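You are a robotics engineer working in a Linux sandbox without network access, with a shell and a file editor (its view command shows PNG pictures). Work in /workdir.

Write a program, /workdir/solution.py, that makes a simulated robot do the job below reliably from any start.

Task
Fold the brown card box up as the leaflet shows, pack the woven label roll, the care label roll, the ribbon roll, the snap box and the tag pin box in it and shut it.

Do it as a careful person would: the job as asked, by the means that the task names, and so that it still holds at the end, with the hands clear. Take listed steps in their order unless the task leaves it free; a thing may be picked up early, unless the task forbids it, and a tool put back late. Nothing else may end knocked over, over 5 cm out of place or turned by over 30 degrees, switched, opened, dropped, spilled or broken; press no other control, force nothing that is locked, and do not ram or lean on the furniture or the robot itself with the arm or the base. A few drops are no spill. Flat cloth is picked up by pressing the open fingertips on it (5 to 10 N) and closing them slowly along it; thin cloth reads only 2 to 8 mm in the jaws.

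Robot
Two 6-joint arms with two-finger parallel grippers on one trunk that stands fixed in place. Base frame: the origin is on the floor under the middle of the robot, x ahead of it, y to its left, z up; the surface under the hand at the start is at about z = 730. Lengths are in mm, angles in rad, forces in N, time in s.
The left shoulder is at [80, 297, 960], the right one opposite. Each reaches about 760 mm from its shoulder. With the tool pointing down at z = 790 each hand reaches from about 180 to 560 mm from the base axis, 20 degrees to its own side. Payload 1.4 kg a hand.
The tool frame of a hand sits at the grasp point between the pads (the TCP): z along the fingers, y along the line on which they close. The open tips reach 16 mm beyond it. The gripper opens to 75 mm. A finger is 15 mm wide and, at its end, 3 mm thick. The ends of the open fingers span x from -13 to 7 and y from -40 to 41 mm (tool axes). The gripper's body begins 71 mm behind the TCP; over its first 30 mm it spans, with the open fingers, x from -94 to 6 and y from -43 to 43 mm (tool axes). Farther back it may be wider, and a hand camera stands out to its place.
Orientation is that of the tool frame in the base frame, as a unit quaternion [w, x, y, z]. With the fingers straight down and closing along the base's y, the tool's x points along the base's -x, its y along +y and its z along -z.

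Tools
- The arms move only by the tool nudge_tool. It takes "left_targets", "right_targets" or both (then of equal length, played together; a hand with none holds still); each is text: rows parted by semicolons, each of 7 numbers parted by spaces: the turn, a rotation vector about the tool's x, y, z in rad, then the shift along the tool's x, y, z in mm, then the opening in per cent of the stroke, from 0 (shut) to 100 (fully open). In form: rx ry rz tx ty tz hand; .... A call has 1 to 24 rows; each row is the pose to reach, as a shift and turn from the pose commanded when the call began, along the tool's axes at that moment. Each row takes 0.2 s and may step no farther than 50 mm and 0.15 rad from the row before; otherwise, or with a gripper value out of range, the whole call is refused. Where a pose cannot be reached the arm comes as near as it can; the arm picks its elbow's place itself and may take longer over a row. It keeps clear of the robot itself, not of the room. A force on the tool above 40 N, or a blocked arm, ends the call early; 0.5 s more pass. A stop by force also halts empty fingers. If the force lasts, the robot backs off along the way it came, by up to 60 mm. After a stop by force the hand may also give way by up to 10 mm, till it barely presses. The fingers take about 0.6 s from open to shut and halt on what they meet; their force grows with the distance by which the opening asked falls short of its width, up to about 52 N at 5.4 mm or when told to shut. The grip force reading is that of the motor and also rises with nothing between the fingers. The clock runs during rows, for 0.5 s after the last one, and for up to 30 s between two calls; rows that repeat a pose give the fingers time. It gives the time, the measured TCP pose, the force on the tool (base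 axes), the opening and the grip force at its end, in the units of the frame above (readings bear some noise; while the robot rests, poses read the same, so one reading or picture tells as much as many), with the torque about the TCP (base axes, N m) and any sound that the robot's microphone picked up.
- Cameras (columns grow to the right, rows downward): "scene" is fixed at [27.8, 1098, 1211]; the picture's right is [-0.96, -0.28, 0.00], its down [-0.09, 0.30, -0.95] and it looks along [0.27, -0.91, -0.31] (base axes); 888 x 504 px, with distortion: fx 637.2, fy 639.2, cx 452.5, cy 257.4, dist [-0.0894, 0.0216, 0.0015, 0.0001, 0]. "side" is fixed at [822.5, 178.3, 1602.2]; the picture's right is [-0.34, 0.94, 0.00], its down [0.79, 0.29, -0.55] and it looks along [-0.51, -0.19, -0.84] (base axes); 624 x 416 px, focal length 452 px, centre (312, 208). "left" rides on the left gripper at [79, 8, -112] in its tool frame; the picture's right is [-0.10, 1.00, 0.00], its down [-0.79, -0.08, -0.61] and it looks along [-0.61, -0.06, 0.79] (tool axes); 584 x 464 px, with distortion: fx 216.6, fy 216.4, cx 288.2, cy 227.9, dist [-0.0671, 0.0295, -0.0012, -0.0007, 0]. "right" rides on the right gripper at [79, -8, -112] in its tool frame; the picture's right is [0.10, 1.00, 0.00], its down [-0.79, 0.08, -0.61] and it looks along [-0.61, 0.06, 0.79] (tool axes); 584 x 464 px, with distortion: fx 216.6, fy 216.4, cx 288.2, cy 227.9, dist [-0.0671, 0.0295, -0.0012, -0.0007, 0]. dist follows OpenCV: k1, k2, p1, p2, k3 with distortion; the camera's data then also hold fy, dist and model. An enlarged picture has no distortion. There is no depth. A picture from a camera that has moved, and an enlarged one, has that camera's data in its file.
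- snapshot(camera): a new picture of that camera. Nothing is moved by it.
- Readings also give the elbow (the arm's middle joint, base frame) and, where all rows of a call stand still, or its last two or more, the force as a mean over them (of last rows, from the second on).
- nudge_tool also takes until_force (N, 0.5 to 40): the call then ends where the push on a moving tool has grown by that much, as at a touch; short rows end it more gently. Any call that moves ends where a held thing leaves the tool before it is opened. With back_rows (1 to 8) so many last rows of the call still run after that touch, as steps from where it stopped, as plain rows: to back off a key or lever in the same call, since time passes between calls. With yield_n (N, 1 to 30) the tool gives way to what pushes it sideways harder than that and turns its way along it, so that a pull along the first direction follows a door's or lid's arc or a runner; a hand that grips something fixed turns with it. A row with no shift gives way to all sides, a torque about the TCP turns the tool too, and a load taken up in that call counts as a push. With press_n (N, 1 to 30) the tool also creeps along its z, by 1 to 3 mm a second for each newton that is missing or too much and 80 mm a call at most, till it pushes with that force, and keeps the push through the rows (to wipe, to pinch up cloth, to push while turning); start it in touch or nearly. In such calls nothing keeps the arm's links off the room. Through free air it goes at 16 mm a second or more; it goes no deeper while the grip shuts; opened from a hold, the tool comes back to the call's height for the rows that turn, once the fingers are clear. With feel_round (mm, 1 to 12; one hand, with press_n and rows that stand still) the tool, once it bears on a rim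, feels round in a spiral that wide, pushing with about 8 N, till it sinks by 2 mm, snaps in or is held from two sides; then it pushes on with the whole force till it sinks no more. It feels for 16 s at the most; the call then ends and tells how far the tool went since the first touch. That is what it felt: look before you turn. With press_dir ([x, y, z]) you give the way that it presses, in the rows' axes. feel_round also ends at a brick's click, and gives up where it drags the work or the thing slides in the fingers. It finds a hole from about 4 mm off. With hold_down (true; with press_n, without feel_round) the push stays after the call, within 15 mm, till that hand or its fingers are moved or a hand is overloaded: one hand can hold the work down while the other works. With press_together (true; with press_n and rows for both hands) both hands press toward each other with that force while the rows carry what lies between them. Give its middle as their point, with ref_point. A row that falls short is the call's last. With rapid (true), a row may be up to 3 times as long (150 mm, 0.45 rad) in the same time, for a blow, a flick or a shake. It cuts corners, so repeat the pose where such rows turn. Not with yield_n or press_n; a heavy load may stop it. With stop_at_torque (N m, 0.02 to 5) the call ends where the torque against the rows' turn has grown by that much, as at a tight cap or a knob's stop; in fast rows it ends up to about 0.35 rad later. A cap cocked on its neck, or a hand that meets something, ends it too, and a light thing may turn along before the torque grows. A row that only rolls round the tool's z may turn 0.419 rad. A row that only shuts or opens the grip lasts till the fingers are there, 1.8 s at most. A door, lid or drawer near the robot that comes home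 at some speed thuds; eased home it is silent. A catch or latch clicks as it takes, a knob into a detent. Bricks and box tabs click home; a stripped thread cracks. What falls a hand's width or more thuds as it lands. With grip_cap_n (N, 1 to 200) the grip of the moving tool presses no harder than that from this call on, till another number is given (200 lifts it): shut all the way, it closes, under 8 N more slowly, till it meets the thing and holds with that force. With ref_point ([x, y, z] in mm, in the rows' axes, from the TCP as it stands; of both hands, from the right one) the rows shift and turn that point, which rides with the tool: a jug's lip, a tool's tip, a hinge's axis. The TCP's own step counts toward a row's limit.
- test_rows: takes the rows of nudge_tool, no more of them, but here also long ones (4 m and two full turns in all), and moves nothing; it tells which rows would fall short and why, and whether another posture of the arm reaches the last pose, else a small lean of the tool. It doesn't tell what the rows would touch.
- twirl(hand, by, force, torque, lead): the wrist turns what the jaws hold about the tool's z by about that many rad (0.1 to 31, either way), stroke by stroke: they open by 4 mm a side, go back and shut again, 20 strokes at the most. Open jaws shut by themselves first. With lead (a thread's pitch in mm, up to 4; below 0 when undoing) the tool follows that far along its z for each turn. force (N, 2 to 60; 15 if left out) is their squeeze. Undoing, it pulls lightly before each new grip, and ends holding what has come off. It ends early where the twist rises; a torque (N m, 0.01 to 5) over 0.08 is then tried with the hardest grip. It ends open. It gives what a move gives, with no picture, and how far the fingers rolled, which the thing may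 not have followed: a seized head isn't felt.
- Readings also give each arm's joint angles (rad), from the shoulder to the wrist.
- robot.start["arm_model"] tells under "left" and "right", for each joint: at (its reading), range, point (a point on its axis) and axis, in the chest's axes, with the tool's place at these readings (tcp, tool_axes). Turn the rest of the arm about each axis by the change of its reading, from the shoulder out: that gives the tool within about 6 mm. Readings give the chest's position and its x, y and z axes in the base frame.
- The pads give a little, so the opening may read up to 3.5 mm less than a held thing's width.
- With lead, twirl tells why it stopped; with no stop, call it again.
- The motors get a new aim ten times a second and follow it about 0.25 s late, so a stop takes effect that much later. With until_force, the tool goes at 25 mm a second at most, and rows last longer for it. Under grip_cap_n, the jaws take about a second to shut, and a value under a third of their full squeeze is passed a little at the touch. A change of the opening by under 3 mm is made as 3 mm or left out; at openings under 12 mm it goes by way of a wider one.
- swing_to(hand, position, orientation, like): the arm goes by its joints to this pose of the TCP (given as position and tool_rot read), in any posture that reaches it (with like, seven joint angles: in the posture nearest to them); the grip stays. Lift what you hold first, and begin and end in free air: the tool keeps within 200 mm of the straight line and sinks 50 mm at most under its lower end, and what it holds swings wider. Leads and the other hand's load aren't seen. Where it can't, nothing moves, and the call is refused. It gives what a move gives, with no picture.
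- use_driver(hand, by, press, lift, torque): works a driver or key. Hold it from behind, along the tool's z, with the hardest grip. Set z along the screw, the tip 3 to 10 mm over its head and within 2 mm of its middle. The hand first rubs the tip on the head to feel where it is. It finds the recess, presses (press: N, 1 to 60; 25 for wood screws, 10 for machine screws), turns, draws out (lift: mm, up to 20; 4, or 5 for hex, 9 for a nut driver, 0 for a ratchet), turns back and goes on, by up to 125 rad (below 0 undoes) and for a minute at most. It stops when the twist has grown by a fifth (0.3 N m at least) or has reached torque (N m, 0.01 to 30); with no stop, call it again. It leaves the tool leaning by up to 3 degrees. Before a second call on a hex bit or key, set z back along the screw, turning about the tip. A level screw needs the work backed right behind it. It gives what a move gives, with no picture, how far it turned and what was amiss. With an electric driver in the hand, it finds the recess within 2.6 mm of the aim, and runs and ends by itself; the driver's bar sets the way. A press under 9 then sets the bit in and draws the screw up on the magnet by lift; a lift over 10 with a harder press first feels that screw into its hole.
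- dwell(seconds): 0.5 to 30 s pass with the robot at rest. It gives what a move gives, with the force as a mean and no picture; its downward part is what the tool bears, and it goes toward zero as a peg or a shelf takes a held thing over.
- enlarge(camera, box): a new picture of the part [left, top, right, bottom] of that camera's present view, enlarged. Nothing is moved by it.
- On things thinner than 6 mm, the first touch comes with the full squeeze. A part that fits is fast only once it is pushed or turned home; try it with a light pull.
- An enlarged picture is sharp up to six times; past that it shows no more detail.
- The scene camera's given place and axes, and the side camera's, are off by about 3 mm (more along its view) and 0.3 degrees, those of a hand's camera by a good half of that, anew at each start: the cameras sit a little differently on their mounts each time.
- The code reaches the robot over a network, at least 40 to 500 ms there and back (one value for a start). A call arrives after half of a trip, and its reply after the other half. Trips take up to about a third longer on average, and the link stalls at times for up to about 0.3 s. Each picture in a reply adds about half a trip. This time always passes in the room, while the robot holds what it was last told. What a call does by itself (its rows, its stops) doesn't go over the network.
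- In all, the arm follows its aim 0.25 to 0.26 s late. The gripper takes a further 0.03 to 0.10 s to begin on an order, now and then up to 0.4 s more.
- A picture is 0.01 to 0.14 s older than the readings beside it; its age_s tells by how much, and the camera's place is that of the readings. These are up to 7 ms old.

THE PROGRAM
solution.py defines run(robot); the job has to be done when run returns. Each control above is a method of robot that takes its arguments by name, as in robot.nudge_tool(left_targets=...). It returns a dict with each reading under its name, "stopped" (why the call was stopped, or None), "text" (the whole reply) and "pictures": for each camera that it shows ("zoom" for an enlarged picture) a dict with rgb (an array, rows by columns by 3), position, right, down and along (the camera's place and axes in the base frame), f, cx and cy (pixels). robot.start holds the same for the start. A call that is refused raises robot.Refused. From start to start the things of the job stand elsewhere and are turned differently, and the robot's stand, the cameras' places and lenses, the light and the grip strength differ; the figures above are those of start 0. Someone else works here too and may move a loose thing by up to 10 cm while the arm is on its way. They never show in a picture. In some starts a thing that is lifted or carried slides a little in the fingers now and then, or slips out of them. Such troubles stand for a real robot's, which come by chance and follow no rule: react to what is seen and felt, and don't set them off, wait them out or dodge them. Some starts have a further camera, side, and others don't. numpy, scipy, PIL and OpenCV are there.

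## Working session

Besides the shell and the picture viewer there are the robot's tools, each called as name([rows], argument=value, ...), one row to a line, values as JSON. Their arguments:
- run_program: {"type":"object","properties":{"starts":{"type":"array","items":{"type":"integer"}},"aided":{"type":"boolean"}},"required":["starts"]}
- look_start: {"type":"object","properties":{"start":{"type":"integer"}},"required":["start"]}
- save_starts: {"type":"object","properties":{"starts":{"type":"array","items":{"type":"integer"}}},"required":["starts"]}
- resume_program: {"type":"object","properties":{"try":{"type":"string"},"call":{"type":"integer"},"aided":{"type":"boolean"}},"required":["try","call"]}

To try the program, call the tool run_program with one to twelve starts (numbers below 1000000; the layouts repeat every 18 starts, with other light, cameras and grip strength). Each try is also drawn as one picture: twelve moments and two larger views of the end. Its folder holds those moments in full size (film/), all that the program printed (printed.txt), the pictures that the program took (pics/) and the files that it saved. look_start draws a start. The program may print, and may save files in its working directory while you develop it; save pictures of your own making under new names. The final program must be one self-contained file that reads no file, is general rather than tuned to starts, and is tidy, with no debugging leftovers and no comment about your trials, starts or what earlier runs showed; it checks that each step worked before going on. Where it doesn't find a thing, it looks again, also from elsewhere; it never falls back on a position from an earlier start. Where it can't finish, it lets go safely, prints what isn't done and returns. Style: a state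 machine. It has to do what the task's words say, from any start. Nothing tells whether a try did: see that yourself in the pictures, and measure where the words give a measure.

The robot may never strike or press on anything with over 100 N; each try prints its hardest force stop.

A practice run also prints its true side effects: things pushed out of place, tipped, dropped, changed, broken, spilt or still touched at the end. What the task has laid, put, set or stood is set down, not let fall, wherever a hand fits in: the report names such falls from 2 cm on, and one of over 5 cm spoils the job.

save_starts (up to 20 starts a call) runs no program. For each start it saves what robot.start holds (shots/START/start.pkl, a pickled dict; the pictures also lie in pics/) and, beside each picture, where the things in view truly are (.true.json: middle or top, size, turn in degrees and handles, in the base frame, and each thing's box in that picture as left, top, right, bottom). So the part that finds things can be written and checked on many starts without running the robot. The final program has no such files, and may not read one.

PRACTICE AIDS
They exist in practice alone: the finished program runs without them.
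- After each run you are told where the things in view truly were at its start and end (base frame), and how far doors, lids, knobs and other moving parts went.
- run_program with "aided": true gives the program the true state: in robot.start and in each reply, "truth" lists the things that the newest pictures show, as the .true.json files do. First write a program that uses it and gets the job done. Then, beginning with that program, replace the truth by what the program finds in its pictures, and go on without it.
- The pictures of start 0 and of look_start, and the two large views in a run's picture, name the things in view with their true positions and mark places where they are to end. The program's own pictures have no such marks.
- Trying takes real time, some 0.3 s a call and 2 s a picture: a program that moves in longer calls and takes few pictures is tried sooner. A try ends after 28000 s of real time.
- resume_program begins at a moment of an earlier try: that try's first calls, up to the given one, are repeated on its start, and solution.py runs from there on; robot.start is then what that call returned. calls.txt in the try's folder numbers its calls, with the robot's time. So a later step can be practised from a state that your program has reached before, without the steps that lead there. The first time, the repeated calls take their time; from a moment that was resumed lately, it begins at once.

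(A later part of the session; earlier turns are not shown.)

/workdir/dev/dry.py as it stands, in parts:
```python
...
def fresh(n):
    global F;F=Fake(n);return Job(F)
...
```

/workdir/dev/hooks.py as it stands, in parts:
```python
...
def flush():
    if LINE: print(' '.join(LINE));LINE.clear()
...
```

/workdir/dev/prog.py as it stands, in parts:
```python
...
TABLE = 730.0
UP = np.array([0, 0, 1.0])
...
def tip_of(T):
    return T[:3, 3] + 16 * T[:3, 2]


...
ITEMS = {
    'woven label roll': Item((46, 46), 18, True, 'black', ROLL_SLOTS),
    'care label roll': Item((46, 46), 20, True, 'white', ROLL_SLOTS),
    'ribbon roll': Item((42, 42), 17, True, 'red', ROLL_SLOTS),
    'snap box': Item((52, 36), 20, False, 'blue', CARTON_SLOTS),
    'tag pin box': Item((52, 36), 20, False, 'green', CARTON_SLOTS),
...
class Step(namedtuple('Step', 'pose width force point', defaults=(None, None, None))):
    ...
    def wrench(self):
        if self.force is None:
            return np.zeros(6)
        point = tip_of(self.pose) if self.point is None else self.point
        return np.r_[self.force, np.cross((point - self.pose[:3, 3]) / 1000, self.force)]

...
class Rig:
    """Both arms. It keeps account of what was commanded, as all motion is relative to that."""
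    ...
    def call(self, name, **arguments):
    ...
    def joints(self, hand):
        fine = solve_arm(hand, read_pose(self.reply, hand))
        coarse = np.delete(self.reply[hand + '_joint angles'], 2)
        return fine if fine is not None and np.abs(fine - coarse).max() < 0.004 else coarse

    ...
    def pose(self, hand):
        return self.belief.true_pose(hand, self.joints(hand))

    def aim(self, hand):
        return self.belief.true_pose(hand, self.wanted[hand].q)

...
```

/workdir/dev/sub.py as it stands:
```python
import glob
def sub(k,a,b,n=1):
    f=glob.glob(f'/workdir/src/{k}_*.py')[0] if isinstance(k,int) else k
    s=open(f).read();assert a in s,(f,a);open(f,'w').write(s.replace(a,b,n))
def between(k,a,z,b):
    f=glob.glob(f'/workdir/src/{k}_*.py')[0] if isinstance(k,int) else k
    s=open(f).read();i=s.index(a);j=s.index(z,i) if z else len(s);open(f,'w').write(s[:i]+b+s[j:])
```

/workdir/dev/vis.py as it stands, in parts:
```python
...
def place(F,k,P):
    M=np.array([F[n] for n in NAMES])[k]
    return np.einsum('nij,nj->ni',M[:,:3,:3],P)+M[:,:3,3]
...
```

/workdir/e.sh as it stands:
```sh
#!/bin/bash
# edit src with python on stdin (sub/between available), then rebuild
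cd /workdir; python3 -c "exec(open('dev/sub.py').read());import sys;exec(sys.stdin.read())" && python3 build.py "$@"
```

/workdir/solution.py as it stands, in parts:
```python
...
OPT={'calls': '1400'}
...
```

View /tmp/m1.png

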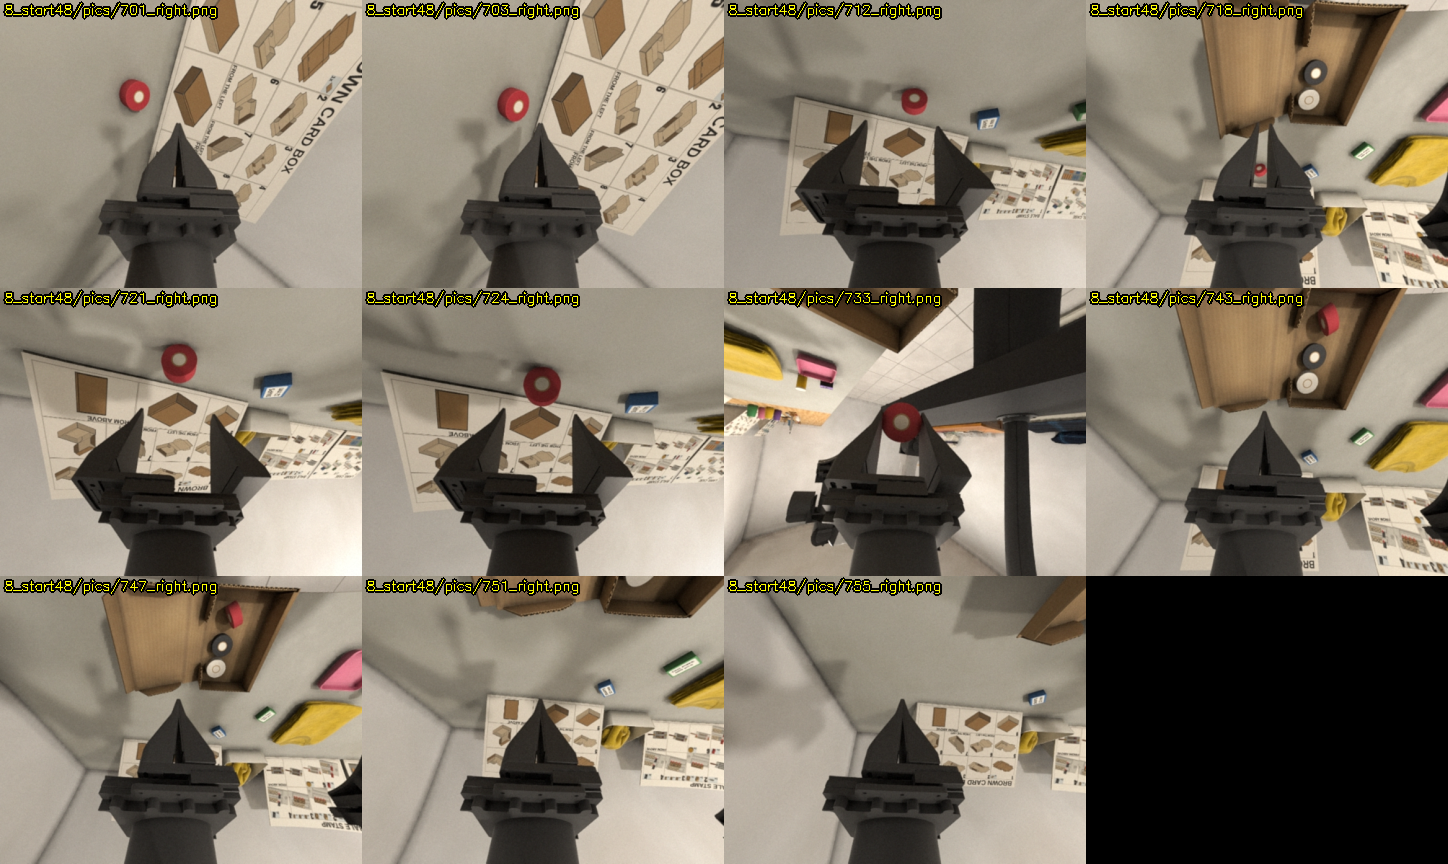

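```bash
cd /workdir; grep -n "def fresh" -A12 solution.py | cut -c1-250; grep -n "def around" -A14 solution.py | cut -c1-250; grep -n "TRUTH\|truth" solution.py | cut -c1-220 | head -20; cat src/4_rig.py | cut -c1-260; grep -n "def leaning" -A8 src/*.py | cut -c1-260
```

```text
3464:def fresh(): return{k:v for k,(n,v) in TRUTH.items() if n>=COUNT[0]-1}
3465-_picture=Belief.picture
3466-def picture(s,camera,shot):
3467-    p=_picture(s,camera,shot);p.shot=shot;return p
3468-Belief.picture=picture
3469-around(Belief,'align',lambda r,b,p:note(p.camera[0]+'%.2f'%SHARES[-1]))
3470-around(Belief,'fit',lambda r,*a:SHARES.append(r))
3471-def boxerr(b):
3472-    t=fresh().get('box')
3473-    return None if t is None else np.r_[b.part('box')[:2]-t[:2],np.degrees(wrap(b.part('box')[2]-t[2]))]
3474-def dump(kind,s,pictures,**k):
3475-    b=s.belief;shots=[(p.camera,{**p.shot,'rgb':cv2.imencode('.png',np.ascontiguousarray(p.shot['rgb']))[1]}) for p in pictures]
3476-    return dict(kind=kind,mean=b.mean.copy(),cov=b.cov.copy(),mount=b.mount,shots=shots,truth=fresh(),places=s.places(),**k)
3441:OFFS=[];TRUTH={};COUNT=[0];SHARES=[]
3457:        for t in r.get('truth') or[]:
3459:            if n=='brown card box': TRUTH['box']=(COUNT[0],np.r_[t['centre'][:2],np.radians(t['yaw'])])
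3460:            elif 'now' in t and n.startswith('brown'): TRUTH[TRUE.get(n[15:],n[15:])]=(COUNT[0],t['now'])
3461:            elif n in ITEMS: TRUTH[n]=(COUNT[0],np.r_[t['centre'],t['yaw'],t['tilt']])
3464:def fresh(): return{k:v for k,(n,v) in TRUTH.items() if n>=COUNT[0]-1}
3476:    return dict(kind=kind,mean=b.mean.copy(),cov=b.cov.copy(),mount=b.mount,shots=shots,truth=fresh(),places=s.places(),**k)
3487:    if 'truth' in OPT:
"§ Moving the soft arms"
class Step(namedtuple('Step','pose width force point',defaults=(None,None,None))):
    """A tool pose with the jaws' opening, and the force that the hand is to put on a point."""
    def wrench(self):
        if self.force is None: return np.zeros(6)
        point=tip_of(self.pose) if self.point is None else self.point
        return np.r_[self.force,np.cross((point-self.pose[:3,3])/1000,self.force)]
    def adding(self,force): return self._replace(force=force+(0 if self.force is None else self.force))
    def slack(self): return self._replace(force=None)
    def up(self,height): return Step(raised(self.pose,height),self.width)
    def back(self,distance): return Step(backed(self.pose,distance),self.width)
Row=namedtuple('Row','q wrench width')
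"# An arm whose command is much farther ahead of it than this counts as blocked."
MOST_LEAD=132
def rows_text(origin,poses,widths):
    rows=[]
    for T,width in zip(poses,widths):
        D=inverse(origin)@T;percent=np.clip(100*width/OPEN,0,100)
        rows.append(' '.join(f'{v:.5f}' for v in(*to_rotvec(D[:3,:3]),*D[:3,3],percent)))
    return '; '.join(rows)
def split_long_rows(last,targets):
    """Cut each hand's (pose, width) targets into rows that are short enough, keeping the hands in step."""
    rows={hand:[] for hand in targets};last=dict(last)
    for together in zip(*targets.values()):
        spans=np.array([apart(last[hand],T) for hand,(T,_) in zip(targets,together)])
        n=int((spans/[49,0.147]).max())+1
        for hand,(T,width) in zip(targets,together):
            rows[hand]+=[(between(last[hand],T,(i+1)/n),width) for i in range(n)];last[hand]=T
    return rows
class Rig:
    """Both arms. It keeps account of what was commanded, as all motion is relative to that."""
    def __init__(self,robot):
        self.robot=robot;self.reply=robot.start;self.belief=Belief(robot.start)
        self.commanded={hand:read_pose(self.reply,hand) for hand in HANDS}
        self.wanted={hand:Row(self.joints(hand),np.zeros(6),OPEN) for hand in HANDS}
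        self.heading={hand:np.zeros(6) for hand in HANDS}
        self.adrift=set();self.clicks=0
    def call(self,name,**arguments):
        try: reply=getattr(self.robot,name)(**arguments)
        except self.robot.Refused as refusal: raise Trouble(f'{name} was refused: {refusal}') from refusal
        if 'left_position' in reply: self.reply=reply
        self.clicks+=sum(line.count('click') for line in re.findall('heard:.*',reply['text']))
        return reply
    def snapshot(self,camera):
        return self.belief.picture(camera,self.call('snapshot',camera=camera)['pictures'][camera])
    def joints(self,hand):
        fine=solve_arm(hand,read_pose(self.reply,hand));coarse=np.delete(self.reply[hand+'_joint angles'],2)
        return fine if fine is not None and np.abs(fine-coarse).max()<0.004 else coarse
    def opening(self,hand): return self.reply[hand+'_gripper_width']
    def pose(self,hand): return self.belief.true_pose(hand,self.joints(hand))
    def aim(self,hand): return self.belief.true_pose(hand,self.wanted[hand].q)
    def reached(self,hand,step):
        """Where the step's point of contact has really got to."""
        return apply(self.pose(hand)@inverse(step.pose),tip_of(step.pose) if step.point is None else step.point)
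    def command_for(self,hand,row):
        """The pose to command so that the soft arm bears the row's load at the row's angles."""
        torques=load_torques(hand,row.q,row.wrench);give=torques/STIFFNESS
        friction=(FRICTION+LOAD_FRICTION*np.abs(torques-weight_torques(hand,row.q)))*self.heading[hand]+BIAS
        lead=apart(forward(hand,row.q+friction+give),forward(hand,row.q))[0]
        q=row.q+friction+give/max(1,lead/MOST_LEAD,np.abs(give).max()/0.45)
        return forward(hand,np.clip(q,JOINT_LOW+0.002,JOINT_HIGH-0.002))
    def take_stock(self):
        """After a stop both hands are commanded to where they are."""
        self.adrift=set(HANDS)
        for hand in HANDS:
            self.commanded[hand]=read_pose(self.reply,hand);self.heading[hand]=np.zeros(6)
            self.wanted[hand]=Row(self.joints(hand),np.zeros(6),self.wanted[hand].width)
    def send(self,targets,carrying=False,**options):
        """Play (pose, width) targets. Card that slips from the jaws is no trouble; a carried item is."""
        rows=split_long_rows(self.commanded,targets)
        while left:=len(next(iter(rows.values()))):
            n=-(-left//-(-left//24))
            texts={hand+'_targets':rows_text(self.commanded[hand],*zip(*rows[hand][:n])) for hand in rows}
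            reply=self.call('nudge_tool',**texts,**options)
            if reply['stopped'] and(carrying or 'left the tool' not in reply['text']):
                self.take_stock();raise Trouble(f"stopped: {reply['stopped']}")
            if reply['stopped']:
                n=int(re.search(r'in row (\d+)',reply['text'])[1])-1
                rest={hand:rows.get(hand,[(self.commanded[hand],self.wanted[hand].width)]*left)[n:] for hand in HANDS}
                self.commanded={hand:read_pose(reply,hand) for hand in HANDS};self.adrift=set(HANDS)
                rows=split_long_rows(self.commanded,rest);continue
            self.commanded.update({hand:rows[hand][n-1][0] for hand in rows})
            self.check_reach(reply,rows);rows={hand:rows[hand][n:] for hand in rows}
    def check_reach(self,reply,hands):
        misses=[float(mm) for mm in re.findall(r'short by ([\d.]+) mm',reply['text'])]
        if misses: self.adrift|=set(hands)
        if misses and max(misses)>14:
            for hand in hands:
                self.wanted[hand]=self.wanted[hand]._replace(q=self.joints(hand))
                self.commanded[hand]=self.command_for(hand,self.wanted[hand])
            raise Trouble('a pose was out of reach')
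    def realign(self):
        """Give hands whose commanded pose is in doubt an absolute one. They must be in free air."""
        for hand in sorted(self.adrift):
            q=self.wanted[hand].q;T=forward(hand,q);turn=np.roll(Rotation.from_matrix(T[:3,:3]).as_quat(),1)
            self.adrift.discard(hand)
            self.call('swing_to',hand=hand,position=T[:3,3].tolist(),orientation=turn.tolist(),like=np.insert(q,2,0).tolist())
            self.commanded[hand]=T;self.heading[hand]=np.zeros(6)
    def play(self,paths,hold=0,**options):
        """Play each hand's rows together, and keep the last for hold more rows."""
        n=max(len(path) for path in paths.values())+hold;targets={hand:[] for hand in paths}
        for hand,path in paths.items():
            for row in path+path[-1:]*(n-len(path)):
                self.heading[hand]=np.clip(self.heading[hand]+(row.q-self.wanted[hand].q)/0.003,-1,1)
                self.wanted[hand]=row
                targets[hand].append((self.command_for(hand,row),row.width))
        self.send(targets,**options)
    def line(self,hand,steps,speed=80,turn=0.6):
        """Rows that go straight from step to step."""
        rows=[];start=self.aim(hand);_,load,width=self.wanted[hand]
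        for step in steps:
            width=width if step.width is None else step.width;change=step.wrench()-load;distance,angle=apart(start,step.pose)
            n=int(max(5*distance/speed,5*angle/turn,np.linalg.norm(change)/7)-1e-4)+1
            for t in np.arange(1,n+1)/n:
                q=self.belief.motor_angles(hand,between(start,step.pose,t))
                if joint_margin(q)<0: raise Trouble(f'the {hand} hand cannot reach {step.pose[:3,3].round()}')
                rows.append(Row(q,load+t*change,width))
            start,load=step.pose,load+change
        return rows
    def move(self,hand,steps,speed=80,turn=0.6,hold=0,**options):
        self.play({hand:self.line(hand,steps,speed,turn)},hold,**options)
    def move_both(self,steps,speed=80,hold=0,**options):
        self.play({hand:self.line(hand,steps[hand],speed) for hand in steps},hold,**options)
    def stay(self,hand,rows,**options): self.play({hand:[self.wanted[hand]]*rows},**options)
src/1_base.py:61:def leaning(hand,tip,out=0,side=0,roll=0):
src/1_base.py-62-    """A pose at tip that leans outward and sideways (as tangents) and is rolled off the arm's plane."""
src/1_base.py-63-    radial=unit(from_shoulder(hand,tip));across=np.cross(UP,radial)
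src/1_base.py-64-    return tool(tip,out*radial+side*across-UP,-np.cos(roll)*radial-np.sin(roll)*across)
src/1_base.py-65-"§ Arm model"
src/1_base.py-66-JOINT_LOW=np.array([-2.583,-1.536,0.035,-1.536,0.035,-2.059])
src/1_base.py-67-JOINT_HIGH=np.array([3.019,2.059,3.054,1.536,3.107,2.059])
src/1_base.py-68-STIFFNESS=np.array([80,80,80,10,10,10.0])
src/1_base.py-69-FRICTION=np.array([7.3,6.5,6.5,14,13.5,13])/1000
```

```bash
cd /workdir; cat > dev/x_draw.py <<'EOF'
_dn=draw_nearer;_pl2=Rig.play;IND=[None]
def draw_nearer(cell,name):
    IND[0]=name
    try: return _dn(cell,name)
    finally: IND[0]=None
def play2(s,paths,*a,**k):
    h=next(iter(paths));n=int(OPT.get('split',2))
    if not IND[0] or s.aim(h)[2,3]>TABLE+60: return _pl2(s,paths,*a,**k)
    if len(paths[h])>n:
        play2(s,{h:paths[h][:n]},**k);return play2(s,{h:paths[h][n:]},*a,**k)
    _pl2(s,paths,*a,**k);flush();s.call('snapshot',camera=h);f=lambda v:','.join('%.0f'%x for x in v)
    print('   %d'%COUNT[0],'tip',f(tip_of(s.pose(h))),'want',f(tip_of(s.aim(h))),'item',f(fresh().get(IND[0],[])),'believed',f(s.items[IND[0]][:3,3]),'F',f(s.wanted[h].wrench[:3]),'m',f(s.reply[h+'_contact_force']),'q2 %.2f'%s.joints(h)[2])
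Rig.play=play2
EOF
./e.sh dev calls=600 extra=x_draw.py resume=/workdir/runs/128_start66/s0533.pkl <<'EOF'
sub(7,"DRAW=70","DRAW=40")
sub(7,"tip=place[:3,3]+ITEMS[name].height*UP+7*way","tip=place[:3,3]+ITEMS[name].height*UP-8*way")
sub(7,"0,-6*UP+2.5*way*(drawn>0))","0,-4*UP+2*way*(drawn>0))")
EOF
ls runs/128_start66/s05*.pkl runs/128_start48/s06*.pkl
```

```text
3572 lines; long: []
runs/128_start48/s0615.pkl
runs/128_start48/s0638.pkl
runs/128_start48/s0648.pkl
runs/128_start48/s0658.pkl
runs/128_start48/s0686.pkl
runs/128_start66/s0510.pkl
runs/128_start66/s0533.pkl
runs/128_start66/s0550.pkl
runs/128_start66/s0559.pkl
runs/128_start66/s0590.pkl
```

resume_program(try="128_start66", call=533, aided=true)

```text
start 66: the program ran to its end; ended at 1293 s after 81 calls; force stops 1, the hardest at 40 N; side effects: none; picture: runs/129_start66/film.png
truly, at the start (base frame, mm): brown card box middle [439.0, -25.0, 731.0], turned -158.0 degrees; woven label roll middle [709.0, -210.0, 739.0], turned -125.0 degrees; brown card box inside top [440.0, -27.0, 733.0], turned -158.0 degrees; care label roll middle [714.0, -290.0, 740.0], turned -98.0 degrees; ribbon roll middle [704.0, -82.0, 738.0], turned 87.0 degrees; snap box middle [688.0, 78.0, 740.0], turned -137.0 degrees; tag pin box middle [585.0, 214.0, 740.0], turned 155.0 degrees; spare label bundle middle [385.0, 472.0, 742.0], turned -84.0 degrees; thread reel middle [465.0, 470.0, 757.0], turned 90.0 degrees; brown card box right back ear middle [361.0, -152.0, 731.0], turned to 0.0 degrees (shut 90.0, open 0.0); brown card box right lid wing middle [403.0, -229.0, 731.0], turned to 0.0 degrees (shut 90.0, open 0.0); small square tray middle [420.0, 360.0, 741.0], turned -90.0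 degrees; brown card box right side middle [328.0, -70.0, 731.0], turned to 0.0 degrees (shut 90.0, open 0.0); brown card box back wall middle [472.0, -108.0, 731.0], turned to -0.0 degrees (shut 90.0, open 0.0); brown card box lid middle [503.0, -186.0, 731.0], turned to -0.0 degrees (shut 90.0, open 0.0); brown card box lid flap middle [533.0, -260.0, 731.0], turned to 0.0 degrees (shut 90.0, open 0.0)
truly, at the end (base frame, mm): brown card box middle [383.0, 24.0, 731.0], turned -179.0 degrees; woven label roll middle [382.0, -3.0, 742.0], turned -122.0 degrees; brown card box inside top [383.0, 22.0, 733.0], turned -179.0 degrees; care label roll middle [437.0, 1.0, 743.0], turned -126.0 degrees; ribbon roll middle [327.0, -3.0, 741.0], turned -167.0 degrees; snap box middle [583.0, 117.0, 740.0], turned -115.0 degrees; tag pin box middle [585.0, 214.0, 740.0], turned 155.0 degrees; brown card box left front ear middle [450.0, 88.0, 754.0], turned to 89.6 degrees (shut 90.0, open 0.0); brown card box left side middle [479.0, 25.0, 754.0], turned to 90.4 degrees (shut 90.0, open 0.0); brown card box wall top middle [382.0, 87.0, 777.0], turned to 88.6 degrees (shut 90.0, open 0.0); brown card box front wall middle [382.0, 91.0, 754.0], turned to 89.3 degrees (shut 90.0, open 0.0); brown card box inner wall middle [382.0, 83.0, 755.0], turned to 90.5 degrees (shut 90.0, open 0.0); brown card box left back ear middle [455.0, -39.0, 754.0], turned to 88.3 degrees (shut 90.0, open 0.0); brown card box lid flap middle [385.0, -155.0, 871.0], turned to 54.8 degrees (shut 90.0, open 0.0); brown card box left lid wing middle [475.0, -106.0, 821.0], turned to 95.1 degrees (shut 90.0, open 0.0); brown card box right lid wing middle [293.0, -108.0, 821.0], turned to 90.0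 degrees (shut 90.0, open 0.0)
truly, parts that move: brown card box right back ear turns from 90 (shut) to 0 (open) degrees: 0 at the start, -29.2 to 172 on the way, 94.8 at the end; brown card box right lid wing turns from 90 (shut) to 0 (open) degrees: 0 at the start, 0 to 172 on the way, 90 at the end; brown card box right side turns from 90 (shut) to 0 (open) degrees: 0 at the start, 0 to 150.1 on the way, 89.8 at the end; brown card box back wall turns from 90 (shut) to 0 (open) degrees: -0 at the start, -2.1 to 55 on the way, 42.6 at the end; brown card box lid turns from 90 (shut) to 0 (open) degrees: -0 at the start, -0.5 to 18 on the way, 5.2 at the end; brown card box lid flap turns from 90 (shut) to 0 (open) degrees: 0 at the start, 0 to 108.7 on the way, 54.8 at the end; brown card box left front ear turns from 90 (shut) to 0 (open) degrees: -0 at the start, -30.8 to 146.8 on the way, 89.6 at the end; brown card box wall top turns from 90 (shut) to 0 (open) degrees: -0 at the start, -0.1 to 99 on the way, 88.6 at the end
```

```bash
cd /workdir; cut -c1-220 runs/129_start66/printed.txt | head -60
```

```text
[533]
hold ribbon roll slot (right,47,0.262) s-12
hold ribbon roll spot (right,47,0.262) s-4
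> draw_nearer ribbon roll R s25 (right,1.2,-1.6,[-0.9 -0.3  0. ]) ITEM@536 rr 2.14 [-4. 14.] 0 ITEM@538 rr 2.11 [-5. 18.] 0
   541 tip 710,-60,763 want 706,-62,762 item 704,-82,738,87,0 believed 699,-64,730 F 0,0,0 m 6,1,-3 q2 0.98
   543 tip 710,-60,759 want 706,-62,754 item 704,-82,738,87,0 believed 699,-64,730 F 0,0,0 m -4,-1,2 q2 0.97
   545 tip 707,-61,747 want 706,-62,750 item 703,-82,738,87,0 believed 699,-64,730 F 0,0,-2 m -2,-1,2 q2 0.97
   547 tip 706,-61,746 want 706,-62,750 item 703,-82,738,87,0 believed 699,-64,730 F 0,0,-4 m -2,-2,4 q2 0.98
   549 tip 692,-66,747 want 693,-67,750 item 690,-85,738,86,0 believed 699,-64,730 F -2,-1,-4 m 7,2,1 q2 1.11
   551 tip 677,-72,747 want 677,-73,750 item 675,-89,738,86,0 believed 699,-64,730 F -2,-1,-4 m 6,2,2 q2 1.25
   553 tip 668,-75,747 want 668,-76,750 item 666,-91,738,85,0 believed 699,-64,730 F -2,-1,-4 m 5,2,1 q2 1.33
   555 tip 667,-75,753 want 668,-76,758 item 665,-92,738,85,0 believed 661,-78,730 F 0,0,0 m 4,1,-2 q2 1.33
   557 tip 673,-74,791 want 668,-76,786 item 665,-92,738,85,0 believed 661,-78,730 F 0,0,0 m 4,1,-1 q2 1.33
[558]
hold ribbon roll slot (right,47,0.524) s-12
hold ribbon roll spot (right,42,0.262) s14
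> pick_up (ribbon roll,right,42,0.262) ITEM@562 rr 2.05 [-3. 13.] 0 ITEM@564 rr 1.82 [-4. 12.] 0
> set_down [661 -80 730 z 0.0 0.0] way n9 zmax33 s20 to [583 -221 730 z 0.0 0.0]
[575]
hold ribbon roll slot (right,16,0.262) s2
> pick_up (ribbon roll,right,16,0.262) ITEM@578 rr 2.06 [ 2. 12.] 0 ITEM@580 rr 2.06 [ 3. 13.] 0
> set_down [591 -217 730 z 0.0 0.0] None way n21 zmax130 s12 to [326 3 733 z 0.0 0.0] rr [56. 24.]
  @598  0.99 378,28,-178  wlr [ 1. 28.] clr [-54.  23.]
[598]
hold snap box slot None s-99
hold snap box spot (left,47,4.71) s7
> pick_up (snap box,left,47,4.71) ITEM@601 sb 1.42 [ 0. 14.] -4 ITEM@603 sb 1.39 [-1. 16.] -4
> set_down [687 94 730 z 0.0 0.0] way n7 zmax32 s7 to [571 127 730 z 0.0 0.0]
[614]
stopped at 614
                                                                                                                                                                                                                            
```

```bash
cd /workdir; grep -c "was not found" runs/*/printed.txt | grep -v ":0" | tail -20; python3 build.py dev calls=900 resume=/workdir/runs/128_start48/s0638.pkl
```

```text
runs/079_start5/printed.txt:14
runs/103_start11/printed.txt:17
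runs/105_start5/printed.txt:1
runs/128_start48/printed.txt:16
runs/128_start66/printed.txt:15
3572 lines; long: []
```

resume_program(try="128_start48", call=638, aided=true)

```text
start 48: the program ran to its end; ended at 1530 s after 146 calls; force stops 0; side effects: none; picture: runs/130_start48/film.png
truly, at the start (base frame, mm): brown card box middle [439.0, -25.0, 731.0], turned -158.0 degrees; woven label roll middle [709.0, -210.0, 739.0], turned -125.0 degrees; brown card box inside top [440.0, -27.0, 733.0], turned -158.0 degrees; care label roll middle [714.0, -290.0, 740.0], turned -98.0 degrees; ribbon roll middle [704.0, -82.0, 738.0], turned 87.0 degrees; snap box middle [688.0, 78.0, 740.0], turned -137.0 degrees; tag pin box middle [585.0, 214.0, 740.0], turned 155.0 degrees; brown card box right back ear middle [361.0, -152.0, 731.0], turned to 0.0 degrees (shut 90.0, open 0.0); brown card box inner wall middle [387.0, 105.0, 731.0], turned to 0.0 degrees (shut 90.0, open 0.0); brown card box right lid wing middle [403.0, -229.0, 731.0], turned to 0.0 degrees (shut 90.0, open 0.0); brown card box wall top middle [396.0, 82.0, 731.0], turned to -0.0 degrees (shut 90.0, open 0.0); brown card box right side middle [328.0, -70.0, 731.0], turned to 0.0 degrees (shut 90.0, open 0.0); brown card box front wall middle [406.0, 58.0, 731.0], turned to -0.0 degrees (shut 90.0, open 0.0); brown card box back wall middle [472.0, -108.0, 731.0], turned to -0.0 degrees (shut 90.0, open 0.0); brown card box lid middle [503.0, -186.0, 731.0], turned to -0.0 degrees (shut 90.0, open 0.0); brown card box left front ear middle [515.0, 104.0, 731.0], turned to -0.0 degrees (shut 90.0, open 0.0)
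truly, at the end (base frame, mm): brown card box middle [392.0, 32.0, 731.0], turned -180.0 degrees; woven label roll middle [389.0, 6.0, 742.0], turned -123.0 degrees; brown card box inside top [392.0, 31.0, 733.0], turned -180.0 degrees; care label roll middle [443.0, 5.0, 743.0], turned -111.0 degrees; ribbon roll middle [333.0, 5.0, 741.0], turned 67.0 degrees; snap box middle [351.0, 64.0, 743.0], turned 179.0 degrees; tag pin box middle [431.0, 55.0, 743.0], turned 180.0 degrees; small square tray middle [420.0, 360.0, 741.0], turned -90.0 degrees; spare label bundle middle [385.0, 472.0, 742.0], turned -84.0 degrees; thread reel middle [465.0, 470.0, 757.0], turned 90.0 degrees; brown card box wall top middle [391.0, 96.0, 777.0], turned to 86.5 degrees (shut 90.0, open 0.0); brown card box right front ear middle [323.0, 95.0, 754.0], turned to 89.6 degrees (shut 90.0, open 0.0); brown card box front wall middle [391.0, 99.0, 754.0], turned to 89.4 degrees (shut 90.0, open 0.0); brown card box inner wall middle [391.0, 92.0, 755.0], turned to 92.6 degrees (shut 90.0, open 0.0); brown card box lid flap middle [391.0, 88.0, 752.0], turned to 84.3 degrees (shut 90.0, open 0.0); brown card box left front ear middle [459.0, 96.0, 754.0], turned to 89.6 degrees (shut 90.0, open 0.0)
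truly, parts that move: brown card box right back ear turns from 90 (shut) to 0 (open) degrees: 0 at the start, -29 to 172 on the way, 90 at the end; brown card box inner wall turns from 90 (shut) to 0 (open) degrees: 0 at the start, -0.3 to 113.2 on the way, 92.6 at the end; brown card box right lid wing turns from 90 (shut) to 0 (open) degrees: 0 at the start, 0 to 172 on the way, 90.1 at the end; brown card box wall top turns from 90 (shut) to 0 (open) degrees: -0 at the start, -0.3 to 98.9 on the way, 86.5 at the end; brown card box right side turns from 90 (shut) to 0 (open) degrees: 0 at the start, 0 to 149.9 on the way, 89 at the end; brown card box front wall turns from 90 (shut) to 0 (open) degrees: -0 at the start, -0.2 to 90.8 on the way, 89.4 at the end; brown card box back wall turns from 90 (shut) to 0 (open) degrees: -0 at the start, -1.8 to 90.6 on the way, 87.4 at the end; brown card box lid turns from 90 (shut) to 0 (open) degrees: -0 at the start, -4.4 to 95.3 on the way, 95.3 at the end
```

```bash
cd /workdir
mkdir -p v/src17; cp src/* v/src17/; python3 build.py dev calls=1500
```

```text
3572 lines; long: []
```

run_program(starts=[54,55,56,57,58,59,61,62,63,70,83,84], aided=true)

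```text
start 54: the program ran to its end; ended at 1259 s after 739 calls; force stops 0; side effects: none; picture: runs/131_start54/film.png
truly, at the start (base frame, mm): brown card box middle [298.0, 76.0, 731.0], turned 165.0 degrees; woven label roll middle [548.0, 105.0, 739.0], turned 156.0 degrees; brown card box inside top [297.0, 74.0, 733.0], turned 165.0 degrees; care label roll middle [503.0, 11.0, 740.0], turned -30.0 degrees; ribbon roll middle [464.0, 189.0, 738.0], turned -179.0 degrees; snap box middle [585.0, -54.0, 740.0], turned 93.0 degrees; tag pin box middle [476.0, 308.0, 740.0], turned 46.0 degrees; brown card box inner wall middle [333.0, 212.0, 731.0], turned to 0.0 degrees (shut 90.0, open 0.0); brown card box wall top middle [326.0, 187.0, 731.0], turned to -0.0 degrees (shut 90.0, open 0.0); brown card box front wall middle [320.0, 162.0, 731.0], turned to -0.0 degrees (shut 90.0, open 0.0); brown card box right front ear middle [205.0, 195.0, 731.0], turned to -0.0 degrees (shut 90.0, open 0.0); brown card box left front ear middle [436.0, 135.0, 731.0], turned to -0.0 degrees (shut 90.0, open 0.0); brown card box right side middle [182.0, 106.0, 731.0], turned to 0.0 degrees (shut 90.0, open 0.0); brown card box left side middle [413.0, 46.0, 731.0], turned to 0.0 degrees (shut 90.0, open 0.0); small square tray middle [270.0, 460.0, 741.0], turned -90.0 degrees; brown card box lid flap middle [234.0, -169.0, 731.0], turned to 0.0 degrees (shut 90.0, open 0.0)
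truly, at the end (base frame, mm): brown card box middle [377.0, 28.0, 731.0], turned -176.0 degrees; woven label roll middle [321.0, 2.0, 742.0], turned 115.0 degrees; brown card box inside top [377.0, 26.0, 733.0], turned -176.0 degrees; care label roll middle [374.0, 2.0, 743.0], turned -41.0 degrees; ribbon roll middle [431.0, 8.0, 741.0], turned 140.0 degrees; snap box middle [335.0, 51.0, 743.0], turned -177.0 degrees; tag pin box middle [412.0, 59.0, 743.0], turned 4.0 degrees; small square tray middle [270.0, 460.0, 741.0], turned -90.0 degrees; brown card box wall top middle [373.0, 92.0, 777.0], turned to 87.9 degrees (shut 90.0, open 0.0); thread reel middle [315.0, 570.0, 757.0], turned 90.0 degrees; brown card box right front ear middle [305.0, 87.0, 754.0], turned to 89.6 degrees (shut 90.0, open 0.0); folded yellow t-shirt middle [475.0, 500.0, 761.0], turned -89.0 degrees; brown card box front wall middle [372.0, 95.0, 754.0], turned to 89.3 degrees (shut 90.0, open 0.0); brown card box inner wall middle [373.0, 88.0, 755.0], turned to 91.2 degrees (shut 90.0, open 0.0); spare label bundle middle [235.0, 572.0, 742.0], turned -84.0 degrees; brown card box lid flap middle [373.0, 83.0, 752.0], turned to 83.9 degrees (shut 90.0, open 0.0)
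truly, parts that move: brown card box inner wall turns from 90 (shut) to 0 (open) degrees: 0 at the start, -0.3 to 111.2 on the way, 91.2 at the end; brown card box wall top turns from 90 (shut) to 0 (open) degrees: -0 at the start, -0.4 to 98.3 on the way, 87.9 at the end; brown card box front wall turns from 90 (shut) to 0 (open) degrees: -0 at the start, -0.2 to 92 on the way, 89.3 at the end; brown card box right front ear turns from 90 (shut) to 0 (open) degrees: -0 at the start, -27.9 to 168.9 on the way, 89.6 at the end; brown card box left front ear turns from 90 (shut) to 0 (open) degrees: -0 at the start, -28.3 to 152.2 on the way, 89.6 at the end; brown card box right side turns from 90 (shut) to 0 (open) degrees: 0 at the start, 0 to 149.5 on the way, 89.3 at the end; brown card box left side turns from 90 (shut) to 0 (open) degrees: 0 at the start, 0 to 149.6 on the way, 89.6 at the end; brown card box lid flap turns from 90 (shut) to 0 (open) degrees: 0 at the start, 0 to 110.9 on the way, 83.9 at the end

start 55: the program ran to its end; ended at 1254 s after 729 calls; force stops 0; side effects: none; picture: runs/131_start55/film.png
truly, at the start (base frame, mm): brown card box middle [360.0, 204.0, 731.0], turned 172.0 degrees; woven label roll middle [483.0, -118.0, 739.0], turned -84.0 degrees; brown card box inside top [359.0, 202.0, 733.0], turned 172.0 degrees; care label roll middle [565.0, -11.0, 740.0], turned 88.0 degrees; ribbon roll middle [514.0, 71.0, 738.0], turned -3.0 degrees; snap box middle [567.0, 251.0, 740.0], turned -143.0 degrees; tag pin box middle [640.0, 373.0, 740.0], turned 1.0 degrees; brown card box front wall middle [373.0, 292.0, 731.0], turned to -0.0 degrees (shut 90.0, open 0.0); brown card box wall top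 middle [377.0, 318.0, 731.0], turned to -0.0 degrees (shut 90.0, open 0.0); brown card box lid flap middle [323.0, -46.0, 731.0], turned to 0.0 degrees (shut 90.0, open 0.0); brown card box right lid wing middle [226.0, 46.0, 731.0], turned to 0.0 degrees (shut 90.0, open 0.0); brown card box lid middle [334.0, 32.0, 731.0], turned to -0.0 degrees (shut 90.0, open 0.0); brown card box inner wall middle [380.0, 343.0, 731.0], turned to 0.0 degrees (shut 90.0, open 0.0); brown card box right front ear middle [255.0, 312.0, 731.0], turned to -0.0 degrees (shut 90.0, open 0.0); brown card box right side middle [242.0, 221.0, 731.0], turned to 0.0 degrees (shut 90.0, open 0.0); brown card box left front ear middle [491.0, 277.0, 731.0], turned to -0.0 degrees (shut 90.0, open 0.0)
truly, at the end (base frame, mm): brown card box middle [388.0, 31.0, 731.0], turned -175.0 degrees; woven label roll middle [333.0, -1.0, 742.0], turned -66.0 degrees; brown card box inside top [389.0, 30.0, 733.0], turned -175.0 degrees; care label roll middle [389.0, 1.0, 743.0], turned 78.0 degrees; ribbon roll middle [445.0, 12.0, 741.0], turned -179.0 degrees; snap box middle [342.0, 57.0, 743.0], turned -176.0 degrees; tag pin box middle [420.0, 64.0, 743.0], turned -173.0 degrees; small square tray middle [320.0, 510.0, 741.0], turned -90.0 degrees; brown card box wall top middle [383.0, 95.0, 777.0], turned to 88.4 degrees (shut 90.0, open 0.0); brown card box right front ear middle [316.0, 89.0, 754.0], turned to 89.6 degrees (shut 90.0, open 0.0); brown card box front wall middle [383.0, 98.0, 754.0], turned to 89.3 degrees (shut 90.0, open 0.0); brown card box inner wall middle [383.0, 91.0, 755.0], turned to 90.7 degrees (shut 90.0, open 0.0); brown card box lid flap middle [384.0, 86.0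, 753.0], turned to 84.4 degrees (shut 90.0, open 0.0); brown card box left front ear middle [451.0, 100.0, 754.0], turned to 89.6 degrees (shut 90.0, open 0.0); brown card box right back ear middle [323.0, -38.0, 754.0], turned to 89.5 degrees (shut 90.0, open 0.0); thread reel middle [365.0, 620.0, 757.0], turned 90.0 degrees
truly, parts that move: brown card box front wall turns from 90 (shut) to 0 (open) degrees: -0 at the start, -0.3 to 91 on the way, 89.3 at the end; brown card box wall top turns from 90 (shut) to 0 (open) degrees: -0 at the start, -0.1 to 99 on the way, 88.4 at the end; brown card box lid flap turns from 90 (shut) to 0 (open) degrees: 0 at the start, 0 to 124.7 on the way, 84.4 at the end; brown card box right lid wing turns from 90 (shut) to 0 (open) degrees: 0 at the start, 0 to 172 on the way, 89.6 at the end; brown card box lid turns from 90 (shut) to 0 (open) degrees: -0 at the start, -3.9 to 95.2 on the way, 95.2 at the end; brown card box inner wall turns from 90 (shut) to 0 (open) degrees: 0 at the start, 0 to 104.4 on the way, 90.7 at the end; brown card box right front ear turns from 90 (shut) to 0 (open) degrees: -0 at the start, -78.9 to 169 on the way, 89.6 at the end; brown card box right side turns from 90 (shut) to 0 (open) degrees: 0 at the start, 0 to 161.3 on the way, 90.6 at the end

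start 56: the program ran to its end; ended at 1415 s after 753 calls; force stops 0; side effects: none; picture: runs/131_start56/film.png
truly, at the start (base frame, mm): brown card box middle [383.0, 56.0, 731.0], turned 179.0 degrees; woven label roll middle [649.0, -163.0, 739.0], turned -44.0 degrees; brown card box inside top [383.0, 55.0, 733.0], turned 179.0 degrees; care label roll middle [672.0, -25.0, 740.0], turned 43.0 degrees; ribbon roll middle [595.0, 93.0, 738.0], turned 7.0 degrees; snap box middle [587.0, 339.0, 740.0], turned -136.0 degrees; tag pin box middle [645.0, 163.0, 740.0], turned 81.0 degrees; brown card box wall top middle [385.0, 171.0, 731.0], turned to -0.0 degrees (shut 90.0, open 0.0); brown card box inner wall middle [386.0, 197.0, 731.0], turned to 0.0 degrees (shut 90.0, open 0.0); brown card box front wall middle [385.0, 146.0, 731.0], turned to -0.0 degrees (shut 90.0, open 0.0); brown card box right front ear middle [266.0, 151.0, 731.0], turned to -0.0 degrees (shut 90.0, open 0.0); brown card box right side middle [264.0, 59.0, 731.0], turned to 0.0 degrees (shut 90.0, open 0.0); brown card box left front ear middle [504.0, 145.0, 731.0], turned to -0.0 degrees (shut 90.0, open 0.0); brown card box right back ear middle [262.0, -30.0, 731.0], turned to 0.0 degrees (shut 90.0, open 0.0); brown card box right lid wing middle [270.0, -117.0, 731.0], turned to 0.0 degrees (shut 90.0, open 0.0); brown card box left side middle [502.0, 54.0, 731.0], turned to 0.0 degrees (shut 90.0, open 0.0)
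truly, at the end (base frame, mm): brown card box middle [382.0, 24.0, 731.0], turned -176.0 degrees; woven label roll middle [383.0, -3.0, 742.0], turned -25.0 degrees; brown card box inside top [382.0, 22.0, 733.0], turned -176.0 degrees; care label roll middle [440.0, 2.0, 743.0], turned -44.0 degrees; ribbon roll middle [326.0, -4.0, 741.0], turned -125.0 degrees; snap box middle [341.0, 53.0, 743.0], turned -176.0 degrees; tag pin box middle [417.0, 51.0, 743.0], turned 5.0 degrees; small square tray middle [370.0, 460.0, 741.0], turned -90.0 degrees; brown card box wall top middle [378.0, 88.0, 777.0], turned to 87.8 degrees (shut 90.0, open 0.0); brown card box right front ear middle [310.0, 83.0, 754.0], turned to 89.6 degrees (shut 90.0, open 0.0); brown card box front wall middle [378.0, 91.0, 754.0], turned to 89.3 degrees (shut 90.0, open 0.0); brown card box inner wall middle [379.0, 84.0, 755.0], turned to 91.3 degrees (shut 90.0, open 0.0); thread reel middle [415.0, 570.0, 757.0], turned 90.0 degrees; brown card box lid flap middle [379.0, 79.0, 752.0], turned to 84.0 degrees (shut 90.0, open 0.0); brown card box left front ear middle [446.0, 92.0, 754.0], turned to 89.6 degrees (shut 90.0, open 0.0); brown card box right back ear middle [315.0, -44.0, 754.0], turned to 89.5 degrees (shut 90.0, open 0.0)
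truly, parts that move: brown card box wall top turns from 90 (shut) to 0 (open) degrees: -0 at the start, -0.9 to 98.6 on the way, 87.8 at the end; brown card box inner wall turns from 90 (shut) to 0 (open) degrees: 0 at the start, -0.7 to 111.6 on the way, 91.3 at the end; brown card box front wall turns from 90 (shut) to 0 (open) degrees: -0 at the start, -0.2 to 92.2 on the way, 89.3 at the end; brown card box right front ear turns from 90 (shut) to 0 (open) degrees: -0 at the start, -26.9 to 167.8 on the way, 89.6 at the end; brown card box right side turns from 90 (shut) to 0 (open) degrees: 0 at the start, 0 to 149 on the way, 89.4 at the end; brown card box left front ear turns from 90 (shut) to 0 (open) degrees: -0 at the start, -22.1 to 161 on the way, 89.6 at the end; brown card box right back ear turns from 90 (shut) to 0 (open) degrees: 0 at the start, -27 to 166.9 on the way, 89.5 at the end; brown card box right lid wing turns from 90 (shut) to 0 (open) degrees: 0 at the start, 0 to 172 on the way, 89.8 at the end

start 57: the program ran to its end; ended at 1387 s after 756 calls; force stops 0; side effects: none; picture: runs/131_start57/film.png
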